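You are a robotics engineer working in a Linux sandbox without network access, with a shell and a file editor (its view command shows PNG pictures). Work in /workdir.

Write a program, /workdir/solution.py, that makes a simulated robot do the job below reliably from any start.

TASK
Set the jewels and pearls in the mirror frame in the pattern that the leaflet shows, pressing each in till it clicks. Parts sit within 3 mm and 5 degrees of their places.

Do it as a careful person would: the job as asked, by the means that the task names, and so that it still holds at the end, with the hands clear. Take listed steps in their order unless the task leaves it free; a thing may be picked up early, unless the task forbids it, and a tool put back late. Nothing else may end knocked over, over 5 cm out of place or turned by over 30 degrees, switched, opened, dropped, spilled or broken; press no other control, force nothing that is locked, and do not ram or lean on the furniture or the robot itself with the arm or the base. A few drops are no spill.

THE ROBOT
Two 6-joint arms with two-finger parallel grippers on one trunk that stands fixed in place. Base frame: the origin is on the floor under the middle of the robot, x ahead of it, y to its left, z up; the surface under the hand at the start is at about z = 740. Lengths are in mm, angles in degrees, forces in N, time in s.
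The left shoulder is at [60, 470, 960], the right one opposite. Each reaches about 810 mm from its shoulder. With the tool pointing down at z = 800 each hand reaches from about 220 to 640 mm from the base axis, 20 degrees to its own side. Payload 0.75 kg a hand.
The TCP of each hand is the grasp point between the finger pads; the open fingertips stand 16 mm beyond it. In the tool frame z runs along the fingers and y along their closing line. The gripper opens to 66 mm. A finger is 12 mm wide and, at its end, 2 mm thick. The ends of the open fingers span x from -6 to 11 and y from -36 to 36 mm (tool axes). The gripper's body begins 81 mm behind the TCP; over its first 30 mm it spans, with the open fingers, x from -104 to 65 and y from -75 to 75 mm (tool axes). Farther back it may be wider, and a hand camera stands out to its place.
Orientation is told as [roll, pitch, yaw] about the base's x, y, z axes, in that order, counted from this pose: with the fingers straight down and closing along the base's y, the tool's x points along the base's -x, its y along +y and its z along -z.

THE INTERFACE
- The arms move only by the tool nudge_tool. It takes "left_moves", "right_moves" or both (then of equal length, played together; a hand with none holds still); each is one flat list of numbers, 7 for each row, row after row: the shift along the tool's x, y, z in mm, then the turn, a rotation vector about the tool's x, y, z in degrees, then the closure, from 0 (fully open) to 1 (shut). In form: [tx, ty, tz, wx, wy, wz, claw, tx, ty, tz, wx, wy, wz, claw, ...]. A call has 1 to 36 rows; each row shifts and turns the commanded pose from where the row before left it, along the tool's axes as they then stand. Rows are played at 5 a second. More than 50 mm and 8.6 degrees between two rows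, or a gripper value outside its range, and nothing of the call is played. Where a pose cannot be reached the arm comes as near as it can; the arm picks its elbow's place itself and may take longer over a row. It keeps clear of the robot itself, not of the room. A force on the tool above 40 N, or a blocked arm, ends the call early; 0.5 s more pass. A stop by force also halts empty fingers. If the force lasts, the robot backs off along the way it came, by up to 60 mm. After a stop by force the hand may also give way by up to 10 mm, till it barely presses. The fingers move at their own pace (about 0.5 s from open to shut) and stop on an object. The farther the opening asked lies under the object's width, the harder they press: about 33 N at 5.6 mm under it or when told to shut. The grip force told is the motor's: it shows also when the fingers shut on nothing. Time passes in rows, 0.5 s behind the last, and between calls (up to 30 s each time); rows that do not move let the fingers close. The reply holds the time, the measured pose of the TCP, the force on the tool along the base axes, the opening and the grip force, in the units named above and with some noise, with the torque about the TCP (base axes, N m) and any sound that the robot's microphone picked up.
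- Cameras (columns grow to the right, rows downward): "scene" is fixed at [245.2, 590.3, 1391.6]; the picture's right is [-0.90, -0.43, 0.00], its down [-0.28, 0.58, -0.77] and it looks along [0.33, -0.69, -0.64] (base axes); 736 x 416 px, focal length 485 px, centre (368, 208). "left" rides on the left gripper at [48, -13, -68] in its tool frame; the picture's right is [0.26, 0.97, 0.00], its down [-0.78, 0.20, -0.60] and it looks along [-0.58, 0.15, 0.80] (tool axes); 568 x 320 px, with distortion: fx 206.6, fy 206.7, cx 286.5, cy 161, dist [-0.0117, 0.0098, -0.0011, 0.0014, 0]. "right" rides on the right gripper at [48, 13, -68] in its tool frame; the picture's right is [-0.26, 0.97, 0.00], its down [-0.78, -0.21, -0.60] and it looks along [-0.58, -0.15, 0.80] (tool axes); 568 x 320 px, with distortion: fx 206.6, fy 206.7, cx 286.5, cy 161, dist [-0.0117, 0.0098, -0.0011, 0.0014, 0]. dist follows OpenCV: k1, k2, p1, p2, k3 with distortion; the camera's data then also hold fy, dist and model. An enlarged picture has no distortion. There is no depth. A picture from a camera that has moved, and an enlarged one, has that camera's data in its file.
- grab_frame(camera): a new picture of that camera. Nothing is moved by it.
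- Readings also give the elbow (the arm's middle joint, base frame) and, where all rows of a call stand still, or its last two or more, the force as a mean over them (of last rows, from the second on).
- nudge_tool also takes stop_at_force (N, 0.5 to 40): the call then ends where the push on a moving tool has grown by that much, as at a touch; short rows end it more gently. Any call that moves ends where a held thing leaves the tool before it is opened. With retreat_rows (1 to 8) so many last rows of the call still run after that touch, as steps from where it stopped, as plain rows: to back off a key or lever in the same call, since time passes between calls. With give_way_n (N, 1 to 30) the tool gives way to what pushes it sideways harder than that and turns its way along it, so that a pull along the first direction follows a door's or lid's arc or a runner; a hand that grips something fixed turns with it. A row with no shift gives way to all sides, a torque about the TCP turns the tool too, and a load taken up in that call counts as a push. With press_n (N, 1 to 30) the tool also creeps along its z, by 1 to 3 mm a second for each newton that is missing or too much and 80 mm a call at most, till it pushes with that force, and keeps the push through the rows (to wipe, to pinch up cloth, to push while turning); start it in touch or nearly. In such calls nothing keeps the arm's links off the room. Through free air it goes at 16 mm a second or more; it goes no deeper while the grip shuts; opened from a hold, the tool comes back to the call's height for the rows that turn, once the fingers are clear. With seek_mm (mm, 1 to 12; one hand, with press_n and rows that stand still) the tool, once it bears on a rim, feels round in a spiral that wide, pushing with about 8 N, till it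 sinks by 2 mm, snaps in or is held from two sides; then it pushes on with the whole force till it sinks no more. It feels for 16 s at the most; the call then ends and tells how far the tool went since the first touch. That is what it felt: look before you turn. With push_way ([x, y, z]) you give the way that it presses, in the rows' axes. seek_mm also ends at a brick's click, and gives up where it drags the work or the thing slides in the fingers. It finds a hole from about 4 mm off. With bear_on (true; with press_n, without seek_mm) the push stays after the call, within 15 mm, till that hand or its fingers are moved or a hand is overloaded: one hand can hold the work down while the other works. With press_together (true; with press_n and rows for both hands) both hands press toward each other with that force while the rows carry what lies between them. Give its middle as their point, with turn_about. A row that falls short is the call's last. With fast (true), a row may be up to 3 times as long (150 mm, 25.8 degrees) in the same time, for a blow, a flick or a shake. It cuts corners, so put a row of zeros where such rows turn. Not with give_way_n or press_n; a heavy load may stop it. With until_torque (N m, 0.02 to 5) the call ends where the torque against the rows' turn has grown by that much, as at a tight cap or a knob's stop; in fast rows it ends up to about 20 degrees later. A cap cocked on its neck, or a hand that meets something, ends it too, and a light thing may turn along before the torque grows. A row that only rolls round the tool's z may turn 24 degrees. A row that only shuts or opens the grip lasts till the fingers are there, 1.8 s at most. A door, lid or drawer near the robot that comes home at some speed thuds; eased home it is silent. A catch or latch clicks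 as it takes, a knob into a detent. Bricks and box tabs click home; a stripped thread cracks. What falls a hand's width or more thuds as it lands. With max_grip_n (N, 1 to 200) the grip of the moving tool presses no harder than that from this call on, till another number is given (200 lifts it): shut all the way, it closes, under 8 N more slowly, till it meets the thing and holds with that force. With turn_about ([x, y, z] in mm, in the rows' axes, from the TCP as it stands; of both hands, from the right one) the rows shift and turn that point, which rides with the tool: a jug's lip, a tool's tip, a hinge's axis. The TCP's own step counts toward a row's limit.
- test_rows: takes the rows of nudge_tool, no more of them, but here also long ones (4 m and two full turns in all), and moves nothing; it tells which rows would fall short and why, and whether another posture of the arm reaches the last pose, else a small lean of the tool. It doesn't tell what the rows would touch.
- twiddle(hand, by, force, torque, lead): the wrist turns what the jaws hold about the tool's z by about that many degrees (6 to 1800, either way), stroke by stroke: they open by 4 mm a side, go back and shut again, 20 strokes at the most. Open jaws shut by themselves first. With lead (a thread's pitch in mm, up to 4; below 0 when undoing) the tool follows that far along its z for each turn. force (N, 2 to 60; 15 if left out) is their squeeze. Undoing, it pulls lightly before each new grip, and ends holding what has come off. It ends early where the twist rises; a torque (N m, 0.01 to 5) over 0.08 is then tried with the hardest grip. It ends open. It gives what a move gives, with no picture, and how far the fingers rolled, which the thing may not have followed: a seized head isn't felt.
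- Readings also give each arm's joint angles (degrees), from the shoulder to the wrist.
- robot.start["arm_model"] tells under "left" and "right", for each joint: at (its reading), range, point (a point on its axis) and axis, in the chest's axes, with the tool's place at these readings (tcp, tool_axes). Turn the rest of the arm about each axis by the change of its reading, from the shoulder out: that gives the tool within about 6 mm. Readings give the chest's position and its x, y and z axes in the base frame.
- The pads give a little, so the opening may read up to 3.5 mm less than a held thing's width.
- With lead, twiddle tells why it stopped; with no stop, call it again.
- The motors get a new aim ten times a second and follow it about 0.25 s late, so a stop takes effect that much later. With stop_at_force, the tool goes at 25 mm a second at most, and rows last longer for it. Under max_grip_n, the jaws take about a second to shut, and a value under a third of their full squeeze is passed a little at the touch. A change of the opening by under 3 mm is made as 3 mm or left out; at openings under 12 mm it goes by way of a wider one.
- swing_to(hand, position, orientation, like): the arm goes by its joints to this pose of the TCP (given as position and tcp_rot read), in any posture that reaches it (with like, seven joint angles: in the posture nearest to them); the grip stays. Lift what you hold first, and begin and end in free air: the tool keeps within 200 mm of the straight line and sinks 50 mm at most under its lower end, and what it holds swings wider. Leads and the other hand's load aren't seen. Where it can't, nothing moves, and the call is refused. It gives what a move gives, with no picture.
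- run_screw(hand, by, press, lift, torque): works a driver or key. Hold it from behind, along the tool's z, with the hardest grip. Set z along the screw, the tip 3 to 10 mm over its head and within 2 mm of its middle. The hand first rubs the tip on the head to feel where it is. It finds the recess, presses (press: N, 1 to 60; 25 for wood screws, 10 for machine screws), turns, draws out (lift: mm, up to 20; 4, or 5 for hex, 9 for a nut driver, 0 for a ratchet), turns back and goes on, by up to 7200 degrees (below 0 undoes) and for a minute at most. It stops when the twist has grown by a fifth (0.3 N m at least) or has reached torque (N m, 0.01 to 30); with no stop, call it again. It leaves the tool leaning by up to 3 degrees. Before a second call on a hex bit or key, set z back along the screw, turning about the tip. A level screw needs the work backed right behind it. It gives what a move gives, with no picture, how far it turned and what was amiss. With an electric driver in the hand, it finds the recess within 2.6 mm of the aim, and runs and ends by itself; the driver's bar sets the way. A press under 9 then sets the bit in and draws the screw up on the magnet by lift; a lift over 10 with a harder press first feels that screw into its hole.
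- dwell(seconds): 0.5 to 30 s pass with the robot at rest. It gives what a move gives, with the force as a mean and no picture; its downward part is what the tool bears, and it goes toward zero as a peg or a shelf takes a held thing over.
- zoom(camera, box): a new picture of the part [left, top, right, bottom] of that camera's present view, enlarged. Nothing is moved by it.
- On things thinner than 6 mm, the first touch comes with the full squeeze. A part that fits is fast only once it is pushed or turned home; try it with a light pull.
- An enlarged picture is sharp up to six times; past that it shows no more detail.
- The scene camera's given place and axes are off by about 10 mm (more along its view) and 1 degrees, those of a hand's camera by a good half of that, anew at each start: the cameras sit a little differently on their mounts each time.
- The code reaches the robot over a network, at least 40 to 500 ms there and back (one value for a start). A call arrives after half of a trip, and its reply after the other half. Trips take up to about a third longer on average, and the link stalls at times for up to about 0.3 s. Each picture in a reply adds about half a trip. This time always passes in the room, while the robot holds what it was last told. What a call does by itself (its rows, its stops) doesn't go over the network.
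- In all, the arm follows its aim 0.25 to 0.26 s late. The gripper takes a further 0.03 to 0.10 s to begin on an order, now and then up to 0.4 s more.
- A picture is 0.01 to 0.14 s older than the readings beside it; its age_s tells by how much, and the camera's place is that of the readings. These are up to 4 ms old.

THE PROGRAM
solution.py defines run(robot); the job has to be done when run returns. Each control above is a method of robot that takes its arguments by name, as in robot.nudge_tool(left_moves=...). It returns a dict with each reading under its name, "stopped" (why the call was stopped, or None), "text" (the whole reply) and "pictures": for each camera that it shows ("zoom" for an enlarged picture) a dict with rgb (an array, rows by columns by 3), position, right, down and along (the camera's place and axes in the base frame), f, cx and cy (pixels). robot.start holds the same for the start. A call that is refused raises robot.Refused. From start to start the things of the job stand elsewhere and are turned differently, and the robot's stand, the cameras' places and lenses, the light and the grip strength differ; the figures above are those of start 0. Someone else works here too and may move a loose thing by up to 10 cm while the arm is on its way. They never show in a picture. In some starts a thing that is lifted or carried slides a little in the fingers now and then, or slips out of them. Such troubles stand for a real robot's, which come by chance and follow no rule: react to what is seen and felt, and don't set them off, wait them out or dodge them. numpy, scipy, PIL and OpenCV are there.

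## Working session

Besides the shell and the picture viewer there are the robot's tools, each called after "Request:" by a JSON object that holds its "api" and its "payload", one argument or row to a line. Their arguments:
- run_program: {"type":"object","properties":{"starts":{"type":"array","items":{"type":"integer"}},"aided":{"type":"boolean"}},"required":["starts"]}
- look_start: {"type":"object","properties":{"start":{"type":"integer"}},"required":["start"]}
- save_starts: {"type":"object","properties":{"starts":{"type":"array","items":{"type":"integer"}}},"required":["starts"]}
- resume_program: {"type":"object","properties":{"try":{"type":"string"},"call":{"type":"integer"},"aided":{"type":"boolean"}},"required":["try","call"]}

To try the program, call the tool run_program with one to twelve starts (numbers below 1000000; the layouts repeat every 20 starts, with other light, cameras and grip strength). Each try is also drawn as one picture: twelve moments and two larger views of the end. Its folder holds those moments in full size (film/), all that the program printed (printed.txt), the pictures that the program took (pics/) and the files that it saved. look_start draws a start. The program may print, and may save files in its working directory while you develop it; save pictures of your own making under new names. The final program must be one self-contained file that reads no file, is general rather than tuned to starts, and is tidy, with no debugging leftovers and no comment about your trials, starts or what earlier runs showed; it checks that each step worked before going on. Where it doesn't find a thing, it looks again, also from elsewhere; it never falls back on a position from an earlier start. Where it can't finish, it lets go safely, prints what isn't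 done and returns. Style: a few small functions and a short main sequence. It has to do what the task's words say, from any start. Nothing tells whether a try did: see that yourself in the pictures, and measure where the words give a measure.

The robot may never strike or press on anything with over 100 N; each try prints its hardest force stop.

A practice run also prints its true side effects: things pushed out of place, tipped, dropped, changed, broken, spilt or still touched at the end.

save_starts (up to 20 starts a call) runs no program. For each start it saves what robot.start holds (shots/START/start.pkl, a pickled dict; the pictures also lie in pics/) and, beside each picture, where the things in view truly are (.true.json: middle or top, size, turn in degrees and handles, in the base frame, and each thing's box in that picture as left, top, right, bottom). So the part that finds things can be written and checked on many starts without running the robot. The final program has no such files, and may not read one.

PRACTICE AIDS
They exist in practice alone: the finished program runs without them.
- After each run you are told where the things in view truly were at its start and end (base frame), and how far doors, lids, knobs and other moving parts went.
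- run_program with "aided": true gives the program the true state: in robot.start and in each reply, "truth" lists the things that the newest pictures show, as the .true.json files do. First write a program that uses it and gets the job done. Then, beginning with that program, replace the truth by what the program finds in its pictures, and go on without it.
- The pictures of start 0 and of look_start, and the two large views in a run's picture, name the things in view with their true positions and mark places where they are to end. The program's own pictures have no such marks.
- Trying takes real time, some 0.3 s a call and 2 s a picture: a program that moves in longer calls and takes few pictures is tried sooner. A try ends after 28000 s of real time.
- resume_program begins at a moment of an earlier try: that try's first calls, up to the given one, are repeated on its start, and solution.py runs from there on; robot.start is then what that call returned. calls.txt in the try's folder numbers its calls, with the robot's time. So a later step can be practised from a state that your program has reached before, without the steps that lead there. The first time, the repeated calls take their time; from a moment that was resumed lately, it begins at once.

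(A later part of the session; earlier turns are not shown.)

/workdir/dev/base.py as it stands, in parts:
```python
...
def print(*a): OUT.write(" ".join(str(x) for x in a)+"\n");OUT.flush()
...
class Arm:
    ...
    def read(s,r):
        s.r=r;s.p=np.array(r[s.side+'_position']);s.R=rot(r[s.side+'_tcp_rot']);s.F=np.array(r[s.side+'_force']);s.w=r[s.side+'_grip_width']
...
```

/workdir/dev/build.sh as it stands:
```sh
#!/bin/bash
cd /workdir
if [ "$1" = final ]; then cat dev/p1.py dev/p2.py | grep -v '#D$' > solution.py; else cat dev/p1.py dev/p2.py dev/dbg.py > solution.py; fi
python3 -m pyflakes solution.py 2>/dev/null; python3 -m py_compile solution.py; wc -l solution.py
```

```bash
cd /workdir; sed -n 430,850p dev/p2.py; cat dev/dbg.py
```

```text
        if found.support < np.interp(glare(view, found.pose), (0, 0.25), (0.36, 0.3)):
            return None
        self.belief.learn(H, surprise, play + inv(found.information + 1e-3 * np.eye(6)))
        return arm.true @ inv(true) @ found.pose

    def sight_frame(self, arm):
        """Finds the frame afresh with a hand's camera, from above and then from close by."""
        self.use(arm)
        for attempt, (back, height) in enumerate(((50, 90), (10, 70), (80, 120), (30, 100), (0, 110))):
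            if attempt == 3:
                self.locate_frame()
                self.use(arm)
            self.visit(arm, back, height)
            if self.see_frame(arm, arm.look()) is None:
                self.belief.doubt_frame(5, 2)
                view = arm.look()
                guess = find_frame(view, self.belief.x[2] - SEAT_DEPTH)
                if guess is None:
                    continue
                quarters = round((self.belief.x[3] - heading(guess[:, 0])) / 90)
                if self.see_frame(arm, view, guess @ upright(SEAT_DEPTH * UP, 90 * quarters)) is None:
                    continue
            self.visit(arm, 40 - 10 * attempt, CARRY_HEIGHT)
            if self.see_frame(arm, arm.look()) is not None:
                return
        raise Stuck("the hand's camera doesn't make out the frame")

    def visit(self, arm, back, height):
        """Takes the hand over the frame, on the line from its middle to the shoulder."""
        way = arm.outward(self.belief.frame)
        for tilt, more in sorted(itertools.product(TILTS, (0, 30, 60, 90)), key=sum):
            T = tool_pose(self.belief.x[:3] - (back + more) * way + height * UP, heading(way), tilt)
            if arm.strain(shifted(T, SAG * UP)) < 2:
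                return arm.travel(T, self.safe)
        raise Stuck("the frame is out of reach")

    def see_jewel(self, arm, jewel, cov, yaws=(0,), view=None):
        """The jewel as the hand's camera finds it near the given pose, or None."""
        def merit(fitted):
            off_centre = abs(apply(inv(arm.true) @ fitted.pose, 9 * UP)[1])
            return fitted.support - 0.15 * off_centre * arm.holding

        view = view or arm.look(apply(jewel.pose, 9 * UP), 22 + 3 * np.sqrt(cov[0, 0]))
        found = fit_jewel(view, jewel.kind, jewel.pose, cov, yaws)
        if found.support < 0.45:
            freer = fit_jewel(view, jewel.kind, jewel.pose, 9 * cov, yaws)
            found = freer if merit(freer) > merit(found) + 0.08 else found
        note("   jewel", found.pose[:3, 3], found.step, found.support, "in hand", (inv(arm.true) @ found.pose)[:3, 3], picture(view, None, [(jewel.kind, found.pose)]), truth(self.robot, jewel.kind, arm, False))  #D
        return Jewel(jewel.kind, found.pose) if found.support > 0.2 else None

    def spot(self, view):
        """Brings the list of loose jewels up to date with what a view shows."""
        found = [Jewel(kind, upright(place, self.belief.x[3])) for kind, place in find_jewels(view, self.ground)
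                 if view.faces(place) and not self.on_frame(place)]
        found = [j for j in found if not any(same(j, self.seated(s), 35) for s in self.filled)]
        self.loose = found + [j for j in self.loose
                              if not any(same(j, f) for f in found) and not view.shows(j.pose[:3, 3])]
        note("   spot", len(self.loose), [(j.kind[:2], *j.pose[:2, 3].round().astype(int).tolist()) for j in found], picture(view, None))  #D

    def survey(self, kinds):
        """Lists the loose jewels, looking from more places till those that are needed are seen."""
        spots, self.loose = [np.array([530, y, self.ground]) for y in (0, 250, -250)], []
        for count, view in enumerate(self.lookouts(spots), 1):
            self.spot(view)
            if count >= len(spots) and not any(map(self.lacking, kinds)):
                return

    def lacking(self, kind):
        """Whether fewer jewels of this kind are surely known than it has empty sockets."""
        return sum(j.kind == kind and not self.doubted(j) for j in self.loose) < len(self.empty(kind))

    def doubted(self, jewel):
        """How often a jewel has been tried for in vain at this place."""
        return sum(same(j, jewel, 20) for j in self.misses)

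    # ---- planning

    def stances(self, arm, base, opening, square):
        """For each tilt, the best way to pinch at base, clear of the frame and the jewels, and square to it if told."""
        radial, yaw = heading(arm.outward(base)), heading(base[:, 0])
        if square:
            azimuths = radial + (yaw - radial) % 90 - np.array([0, 90])
        else:
            azimuths = radial + np.array([0, -15, 15, -30, 30, -45, 45])
        hand = np.vstack([finger_shape(s, opening, (0, 8, 16, 24)) for s in (-1, 1)]
                         + [[[66, y - arm.sign * 13, -55] for y in (-22, 0, 22)]])
        others = self.loose + [self.seated(s) for s in self.filled]
        tops = np.array([j.pose[:3, 3] + 21 * UP for j in others if gap(j.pose, base) > 15]
                        + [self.belief.socket(np.multiply(s, 1.08))[:3, 3] - 3 * UP for s in SOCKETS])

        def rate(azimuth, tilt):
            T = pinch_pose(base, Stance(0, azimuth, tilt))
            offsets = apply(T, hand)[:, None] - tops
            room = np.maximum(norm(offsets[..., :2], axis=-1) - 13, offsets[..., 2]).min()
            strain = max(arm.strain(T), arm.strain(shifted(T, CARRY_HEIGHT * UP)))
            twist = abs(azimuth - radial + 2 * arm.sign)
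            return Stance(strain + tilt / 2 + tilt ** 2 / 60 + 0.06 * twist + 3 * max(0, 4 - room), azimuth, tilt)

        tilts = TILTS[TILTS <= FRAME_TILT] if self.on_frame(base[:3, 3]) else TILTS
        return [min(rate(azimuth, tilt) for azimuth in azimuths) for tilt in tilts]

    def easiest(self, T, square=False):
        """The stance and arm that bring shut fingertips to T most easily."""
        options = [(min(self.stances(arm, T, 0, square)), arm) for arm in self.arms]
        return min(options, key=lambda option: option[0].cost - 3 * (option[1] is self.active))

    def carry_plan(self, arm, jewel, target):
        """The cost and the two stances, of equal tilt, to take the jewel and to stand it on the target."""
        pairs = zip(self.stances(arm, jewel.pose, WIDE, jewel.kind in SQUARE),
                    self.stances(arm, target, LOOSE, jewel.kind in SQUARE))
        return min((min(a.cost + b.cost, TOO_FAR), a, b) for a, b in pairs)

    def moves(self, kind):
        """The cheapest pairing of this kind's loose jewels and empty sockets, in the order to do it in."""
        jewels, sockets = [j for j in self.loose if j.kind == kind], self.empty(kind)
        if not jewels:
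            return []
        costs = np.array([[[self.carry_plan(arm, j, self.belief.socket(s))[0] for arm in self.arms]
                           for s in sockets] for j in jewels])
        doubts = np.array([[100 * self.doubted(j) + max(0, gap(j.pose, self.belief.frame) - 350)] for j in jewels])
        moves = [Move(costs[j, s].min(), self.arms[costs[j, s].argmin()], jewels[j], sockets[s])
                 for j, s in zip(*linear_sum_assignment(costs.min(2) + doubts))]
        return sorted(moves, key=lambda m: (m.cost == TOO_FAR, m.arm is not self.active, -m.cost))

    def slide_plan(self, socket, wanted):
        """The cost, shift, stance and arm to slide the frame by a socket without turning it much.

        A socket that leads is drawn the whole way. Any other is moved along its line through the
        frame's middle, and only part of the way if that line points aside.
        """
        hook = self.belief.socket(socket)[:3, 3]
        line = unit(hook - self.belief.x[:3])
        cosine = line @ unit(wanted)
        shift = wanted if cosine > 0.9 else norm(wanted) * cosine ** 5 * line
        stance, arm = max((self.easiest(upright(end, heading(shift)), square=True) for end in (hook, hook + shift)),
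                          key=lambda option: option[0])
        return norm(np.cross(wanted, line)) + 0.2 * stance.cost, socket, shift, stance, arm

    # ---- handling

    def approach(self, arm, jewel, target):
        """Takes the open hand near the jewel and finds it there: the jewel as it stands now, or None."""
        T = pinch_pose(jewel.pose, self.carry_plan(arm, jewel, target)[1])
        arm.opening = WIDE
        arm.travel(shifted(T, (self.safe + 6 - apply(T, TIP)[2]) / T[2, 2] * T[:3, 2]), self.safe)
        self.spot(arm.look())
        jewel = min((j for j in self.loose if same(j, jewel, 35)), key=lambda j: gap(j.pose, jewel.pose), default=jewel)
        self.loose = [j for j in self.loose if not same(j, jewel)]
        askew = 6 if self.on_frame(jewel.pose[:3, 3]) else 0.7
        return self.see_jewel(arm, jewel, spread(4, 4, 2, askew, askew, 8), YAWS[jewel.kind])

    def take(self, arm, jewel, target):
        """Picks the jewel up, to be stood on the target: its pose in the hand and the stance there, or None."""
        jewel = self.approach(arm, jewel, target)
        if jewel is None:
            return None
        cost, stance, setting = self.carry_plan(arm, jewel, target)
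        note("take", jewel.kind, cost, stance, setting)  #D
        if cost == TOO_FAR:
            return None
        arm.settle(pinch_pose(jewel.pose, stance), 14, 4, tries=1)
        for attempt in range(5):
            jewel = self.see_jewel(arm, jewel, spread(2, 2, 1.5, 0.7, 0.7, 2))
            if jewel is None:
                return None
            T = pinch_pose(jewel.pose, stance)
            miss = difference(T, arm.true, TIP)
            note("   miss", miss)  #D
            if norm(miss[:2]) < 1.6 + 0.3 * attempt and abs(miss[2] + 0.5) < 1.4 + 0.2 * attempt:
                break
            arm.settle(T, 3, 1.2, tries=3)
            arm.lower(apply(T, TIP)[2])
        arm.grip(0)
        if not arm.holding:
            return None
        self.origin = arm.true
        self.vacated.append(upright(jewel.pose[:3, 3]))
        jewel = self.see_jewel(arm, jewel, spread(1.5, 1.5, 1, 0.7, 0.7, 6)) or jewel
        return inv(arm.true) @ jewel.pose, setting

    def aim(self, arm, kind, held, socket, stance):
        """Holds the jewel just over its socket: its pose in the hand and the socket's pose, or None if it's lost."""
        goal, height = self.belief.socket(socket), 12
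        for attempt in range(6):
            tolerance, tries = (0.7, 5) if height < 12 else (4, 1)
            arm.settle(setting_pose(kind, held, goal, stance), height, tolerance, tries)
            if not arm.holding:
                return None
            view = arm.look(apply(arm.true @ held, 5 * UP), 36)
            jewel = self.see_jewel(arm, Jewel(kind, arm.true @ held), spread(0.3, 0.3, 2, 0.7, 0.7, 2), view=view)
            held = inv(arm.true) @ jewel.pose if jewel else held
            frame = self.see_frame_past(arm, kind, held, view if height < 12 else arm.look())
            if frame is None:
                self.belief.doubt_frame(3, 1)
                frame = self.see_frame_past(arm, kind, held, arm.look())
            if frame is None:
                self.sight_frame(arm)
                goal, height = self.belief.socket(socket), 12
                arm.travel(setting_pose(kind, held, goal, stance), self.safe, 25)
                continue
            goal = shifted(self.belief.socket(socket, frame), -CREEP * arm.outward(goal))
            aside, over = arm.miss(setting_pose(kind, held, goal, stance))
            _m = inv(goal) @ arm.true @ held  #D
            note("   foot", _m[:3, 3], np.degrees(_m[:2, 2]), "aside", aside, "grip height", apply(inv(held), TIP))  #D
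            if height < 12 and norm(aside[:2]) < 0.75 + 0.1 * attempt and over < 11:
                return held, goal
            height = 5
        return (held, goal) if height < 12 else None

    def see_frame_past(self, arm, kind, held, view):
        view.hide(apply(arm.true @ held, SHAPES[kind] * 1.05))
        return self.see_frame(arm, view)

    def insert(self, arm, socket, held, stance):
        """Stands the held jewel in its socket, presses it and lets go; False if it didn't get there."""
        kind = self.pattern[socket]
        self.belief.forget(socket)
        arm.travel(setting_pose(kind, held, self.belief.socket(socket), stance), self.safe, 25)
        for _ in range(3):
            arm.rise(self.belief.x[2] + 12)
            aimed = arm.holding and self.aim(arm, kind, held, socket, stance)
            if not aimed:
                return False
            held, goal = aimed
            contact = arm.touch(apply(setting_pose(kind, held, goal, stance), TIP)[2] - 2)
            note("   touched", (inv(goal) @ arm.true @ held)[:3, 3])  #D
            if gap(arm.true @ held, goal) < 3:
                arm.push(contact, 9)
            self.belief.doubt_frame(1.5, 0.6)
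            note("   sunk", (inv(goal) @ arm.true @ held)[:3, 3], truth(self.robot, kind, arm))  #D
            if (inv(goal) @ arm.true @ held)[2, 3] < -1.2 or socket in self.belief.clicked:
                break
            arm.push(contact, 0)
        self.press(arm, contact, socket, 24)
        note("   pressed", socket in self.belief.clicked, truth(self.robot, kind, arm))  #D
        arm.opening = LOOSE
        arm.push(contact, 0)
        arm.rise(self.safe)
        return True

    def press(self, arm, contact, socket, limit):
        """Pushes harder and harder till the socket clicks or the force is at its limit, then eases off."""
        for force in range(16, 46, 4):
            if socket in self.belief.clicked or arm.load > limit or not arm.push(contact, force):
                break
        arm.push(contact, 7)

    def press_home(self, socket):
        """Presses on a jewel that sits in its socket with the shut fingertips."""
        stance, arm = self.easiest(self.belief.socket(socket))
        top = SHAPES[self.pattern[socket]][:, 2].max() - 2
        self.use(arm)
        arm.opening = LOOSE
        arm.travel(pinch_pose(self.belief.socket(socket), stance, top), self.safe)
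        arm.settle(pinch_pose(self.belief.socket(socket), stance, top), 10, 4, tries=1)
        T = pinch_pose(self.belief.socket(socket, self.see_frame(arm, arm.look())), stance, top)
        arm.opening = 0
        arm.settle(T, 5, 1)
        contact = arm.touch(apply(T, TIP)[2])
        self.press(arm, contact, socket, 28)
        note("   pressed home", socket in self.belief.clicked, picture(arm.look(arm.tip, 40), None))  #D
        self.belief.doubt_frame(1.5, 0.6)
        arm.rise(self.safe)

    def let_go(self, arm):
        """Puts down what the hand still holds, opens it and lifts it clear; True if there was something."""
        if arm.holding:
            arm.travel(self.origin, self.safe, 25)
            arm.settle(self.origin, 6, 2, tries=2)
            arm.touch(apply(self.origin, TIP)[2])
        held = arm.holding
        arm.grip(max(arm.width, LOOSE))
        arm.rise(self.safe)
        return held

    def lay_aside(self, jewel):
        """Takes a jewel that lies askew or far out to a free place where one stood before; True if it got there."""
        spots = [T for T in self.vacated + [j.pose for j in self.misses]
                 if not self.on_frame(T[:3, 3], 40) and all(gap(T, j.pose) > 45 for j in self.loose)]
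        cost, spot, arm = min(((self.carry_plan(a, jewel, T)[0], T, a) for T in spots for a in self.arms),
                              key=lambda option: option[0], default=(TOO_FAR, None, None))
        note("===== aside", cost, jewel.kind, jewel.pose[:3, 3], spot is not None and spot[:3, 3])  #D
        for _ in range(3 if cost < TOO_FAR else 0):
            self.use(arm)
            taken = self.take(arm, jewel, spot)
            if taken:
                self.origin = setting_pose(jewel.kind, taken[0], spot, taken[1])
            if self.let_go(arm):
                self.loose.append(Jewel(jewel.kind, spot))
                self.misses = [j for j in self.misses if gap(j.pose, spot) > 20]
                return True
        self.misses.append(jewel)
        return False

    def secure(self):
        """Presses home what hasn't clicked or has popped out again, and lays aside what won't go home."""
        tries = Counter()
        while self.filled - self.belief.clicked:
            suspects = [s for s in itertools.chain(*self.belief.pops, self.filled - self.belief.clicked)
                        if s in self.filled]
            socket = min(suspects, key=lambda s: tries[s])
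            tries[socket] += 1
            if tries[socket] <= 3:
                self.press_home(socket)
            else:
                self.filled.remove(socket)
                self.belief.forget(socket)
                if not self.lay_aside(self.seated(socket)):
                    raise Stuck(f"the jewel at {socket} won't go home")

    def set_jewel(self, arm, jewel, socket):
        """Takes one jewel to its socket and presses it in."""
        self.use(arm)
        note("=====", arm.side, jewel.kind, jewel.pose[:2, 3], socket)  #D
        taken = self.take(arm, jewel, self.belief.socket(socket))
        if taken is None:
            self.misses.append(jewel)
        if taken and self.insert(arm, socket, *taken):
            self.filled.add(socket)
        else:
            note("LOST", truth(self.robot, None, arm), picture(arm.look(), None))  #D
            self.let_go(arm)
        self.secure()
        note("RESULT", socket, socket in self.filled, truth(self.robot, jewel.kind, arm))  #D

    def set_jewels(self, leave=()):
        """Fills the sockets kind by kind, but for those to leave; tries again for jewels that were missed or lost."""
        tries, may_slide = Counter(), bool(leave)
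        while kind := next((k for k in STEPS if set(self.empty(k)) - set(leave)), None):
            tries[kind] += 1
            if tries[kind] > 14:
                raise Stuck(f"not every {kind} jewel could be set")
            if self.lacking(kind):
                self.survey([kind])
            moves = [move for move in self.moves(kind) if move.socket not in leave]
            if not moves:
                self.loose = [j for j in self.loose if j.kind != kind]
            elif moves[-1].cost < TOO_FAR:
                self.set_jewel(*moves[0][1:])
            elif may_slide:
                self.slide_frame(WORK_SPOT, 5)
                may_slide = False
            else:
                self.lay_aside(moves[-1].jewel)

    def slide_frame(self, goal, tolerance):
        """Hooks the shut fingers into an empty socket and slides the frame's middle to the goal."""
        for attempt in range(5):
            wanted = np.r_[goal - self.belief.x[:2], 0]
            note("===== slide", wanted, self.belief.x[:4])  #D
            if norm(wanted) < tolerance:
                return
            _, socket, shift, stance, arm = min(self.slide_plan(s, wanted) for s in SOCKETS if s not in self.filled)
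            note("   hook", socket, shift, stance, arm.side)  #D
            self.use(arm)
            arm.opening = LOOSE
            arm.travel(pinch_pose(self.belief.socket(socket), stance), self.safe)
            hook = self.belief.socket(socket, self.see_frame(arm, arm.look()))
            arm.opening = 0
            arm.settle(pinch_pose(hook, stance, -SEAT_DEPTH), 9, 2.5)
            moved = arm.shove(arm.touch(hook[2, 3] - SEAT_DEPTH), shift + HOOK_PLAY * unit(shift), 6 + attempt)
            self.belief.x[:2] += moved[:2] * (1 - HOOK_PLAY / max(norm(moved), HOOK_PLAY))
            self.belief.doubt_frame(6, 3)
            arm.rise(self.safe)
            arm.opening = LOOSE
            self.sight_frame(arm)
            self.secure()
            tolerance = NEAR_ENOUGH if norm(moved) < HOOK_PLAY and attempt > 0 else tolerance
        if norm(goal - self.belief.x[:2]) > NEAR_ENOUGH:
            raise Stuck("the frame doesn't slide")

    def get_ready(self):
        """Measures the cameras, reads the leaflet and finds the frame."""
        for arm in self.arms:
            arm.calibrate()
        self.read_leaflet()
        self.locate_frame()
        rough = self.belief.frame
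        for arm in self.arms:
            self.sight_frame(arm)
        self.scene_error = (self.belief.frame - rough)[:3, 3] * [1, 1, 0]
        self.home = self.belief.x[:2].copy()

    @property
    def displaced(self):
        return self.home is not None and norm(self.home - self.belief.x[:2]) > NEAR_ENOUGH

    def finish(self):
        """Lets go, puts the frame back if it is still out of its place, and takes the hands clear."""
        with suppress(Stuck, self.robot.Refused):
            if self.active:
                self.let_go(self.active)
            if self.displaced and len(self.filled) < len(SOCKETS):
                self.slide_frame(self.home, 25)
        with suppress(Stuck, self.robot.Refused):
            self.use(None)

    def report(self):
        left = [f"{self.pattern.get(s, 'jewel')} at {s}" for s in SOCKETS if s not in self.belief.clicked]
        left += ["putting the frame back"] * int(self.displaced)
        print(f"Not done: {', '.join(left)}." if left else "Every jewel has clicked in its place.")


def run(robot):
    job = Job(robot)
    try:
        job.get_ready()
        job.slide_frame(WORK_SPOT, 9)
        job.survey(STEPS)
        hooks = sorted(job.empty(STEPS[-1]), key=lambda socket: job.belief.socket(socket)[0, 3])[:2]
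        job.set_jewels(leave=hooks)  # the nearest two stay empty, to slide the frame back by
        job.slide_frame(job.home, 25)
        job.set_jewels()
    except (Stuck, robot.Refused) as reason:
        print(f"Stopped: {reason}.")
        note("! Stopped", reason)  #D
    job.finish()
    job.report()
    note("END", sorted(set(SOCKETS) - job.belief.clicked), job.belief.x[:4], truth(robot, None, None), picture(job.scene(job.belief.x[:3], 150), None))  #D


import pickle as _pk, traceback as _tb, sys as _sys
np.set_printoptions(precision=1, suppress=True, linewidth=250, legacy='1.25')
_OUT = open("out.txt", "w"); _LOG = []; _N = [0]; _T = [0.]; _LAST = [None]
def _fmt(x):
    if isinstance(x, Stance): return '(%.0f az%.0f t%d)' % x
    return '%.2f' % x if isinstance(x, (float, np.floating)) else str(x)
def note(*a): _OUT.write(" ".join(_fmt(x) for x in a) + "\n"); _OUT.flush()
def trace(arm, r):
    fr = _sys._getframe(2); tag = fr.f_code.co_name; _T[0] = r['time']
    extra = [l for l in r['text'].split('\n') if not l.startswith(('left_', 'right_', 'time', 'chest', 'left joints', 'right joints', 'stops so far'))]
    _LOG.append(dict(side=arm.side, cmd=arm.command, r={k: v for k, v in r.items() if k not in ('pictures', 'truth')}, tag=tag, true=arm.true))
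    note('.' + tag, arm.side[0], '%.0f' % r['time'], 'tip', arm.tip, 'lag', difference(arm.read, arm.command, TIP), 'F', np.array(r[arm.side + '_force']), 'w', arm.width, *extra)
def picture(v, F, jew=()):
    im = (v.raw * (0.7 + 0.3 * v.free[..., None])).astype(np.uint8)
    pts = [(u, (255, 0, 0)) for o in (-1, 1) for u in v.project(apply(F, RIMS[0] + o * RIMS[1]))] if F is not None else []
    for k, T in jew: pts += [(u, (0, 255, 0)) for u in v.project(outline(v, apply(T, SHAPES[k]))[0])]
    for u, c in pts:
        u = np.round(u).astype(int)
        if 0 <= u[0] < im.shape[1] and 0 <= u[1] < im.shape[0]: im[u[1], u[0]] = c
    _N[0] += 1; cv2.imwrite('d%03d.jpg' % _N[0], np.ascontiguousarray(im[..., ::-1]), [1, 92, cv2.IMWRITE_JPEG_SAMPLING_FACTOR, cv2.IMWRITE_JPEG_SAMPLING_FACTOR_444])
    return 'd%03d' % _N[0]
def truth(robot, kind, arm, fresh=True):
    if 'truth' not in robot.start: return ''
    if not fresh: r = _LAST[0]
    elif kind is None: r = robot.grab_frame(camera='scene')
    else: r = robot.grab_frame(camera=arm.side)
    T = r.get('truth') or []
    T = T['things'] if isinstance(T, dict) and 'things' in T else T
    if kind is not None: T = sorted([t for t in T if kind in t['name']], key=lambda t: norm(np.array(t['centre'][:2]) - arm.tip[:2]))[:1]
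    return ' '.join('%s(%d,%d,%d y%d t%s)' % (t['name'].split()[1][:4], *t['centre'], t.get('yaw', 0), t.get('tilt')) for t in T)
class _Robot:
    def __init__(s, r): s._r = r
    def __getattr__(s, k): return getattr(s._r, k)
    def zoom(s, **a): _LAST[0] = s._r.zoom(**a); return _LAST[0]
_fj, _ff = fit_jewel, fit_frame
def _keep(fn, name):
    def wrapped(view, *a):
        out = fn(view, *a)
        _FITS.append(dict(name=name, n=_N[0] + 1, png=cv2.imencode('.png', view.raw)[1], f=view.f, centre=view.centre, T=view.T, free=np.packbits(view.free > .5), args=a, out=tuple(out), tool=getattr(view, 'tool', None), truth=_LAST[0].get('truth') if _LAST[0] else None))
        return out
    return wrapped
_FITS = []
fit_jewel, fit_frame, find_jewels = _keep(_fj, 'jewel'), _keep(_ff, 'frame'), _keep(find_jewels, 'spot')
_run = run
def run(robot):
    try: _run(_Robot(robot))
    except Exception: note(_tb.format_exc()); print('CRASH')
    finally:
        _pk.dump(_LOG, open('log.pkl', 'wb'))
        for k in range(0, len(_FITS), 20): _pk.dump(_FITS[k:k + 20], open('fits%02d.pkl' % (k // 20), 'wb'))
```

```bash
cd /workdir; cp solution.py dev/solution_debug_024.py; dev/build.sh final; grep -n -E "note\(|trace|truth|#D|picture\(|open\(|\.raw|view\.tool" solution.py; awk 'length>120' solution.py | wc -l; python3 -m pyflakes solution.py; python3 - <<'E'
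import ast,re
src=open('/workdir/solution.py').read()
t=ast.parse(src)
names=[]
for n in t.body:
    if isinstance(n,ast.Assign):
        for x in n.targets:
            names+= [e.id for e in (x.elts if isinstance(x,ast.Tuple) else [x])]
    elif isinstance(n,(ast.FunctionDef,ast.ClassDef)):
        names.append(n.name)
        if isinstance(n,ast.ClassDef): names+=[m.name for m in n.body if isinstance(m,ast.FunctionDef)]
for n in names:
    if len(re.findall(r'\b'+n+r'\b',src))<2: print('unused',n)
E
```

```text
1344 solution.py
0
unused run
python3.13: No module named pyflakes
```

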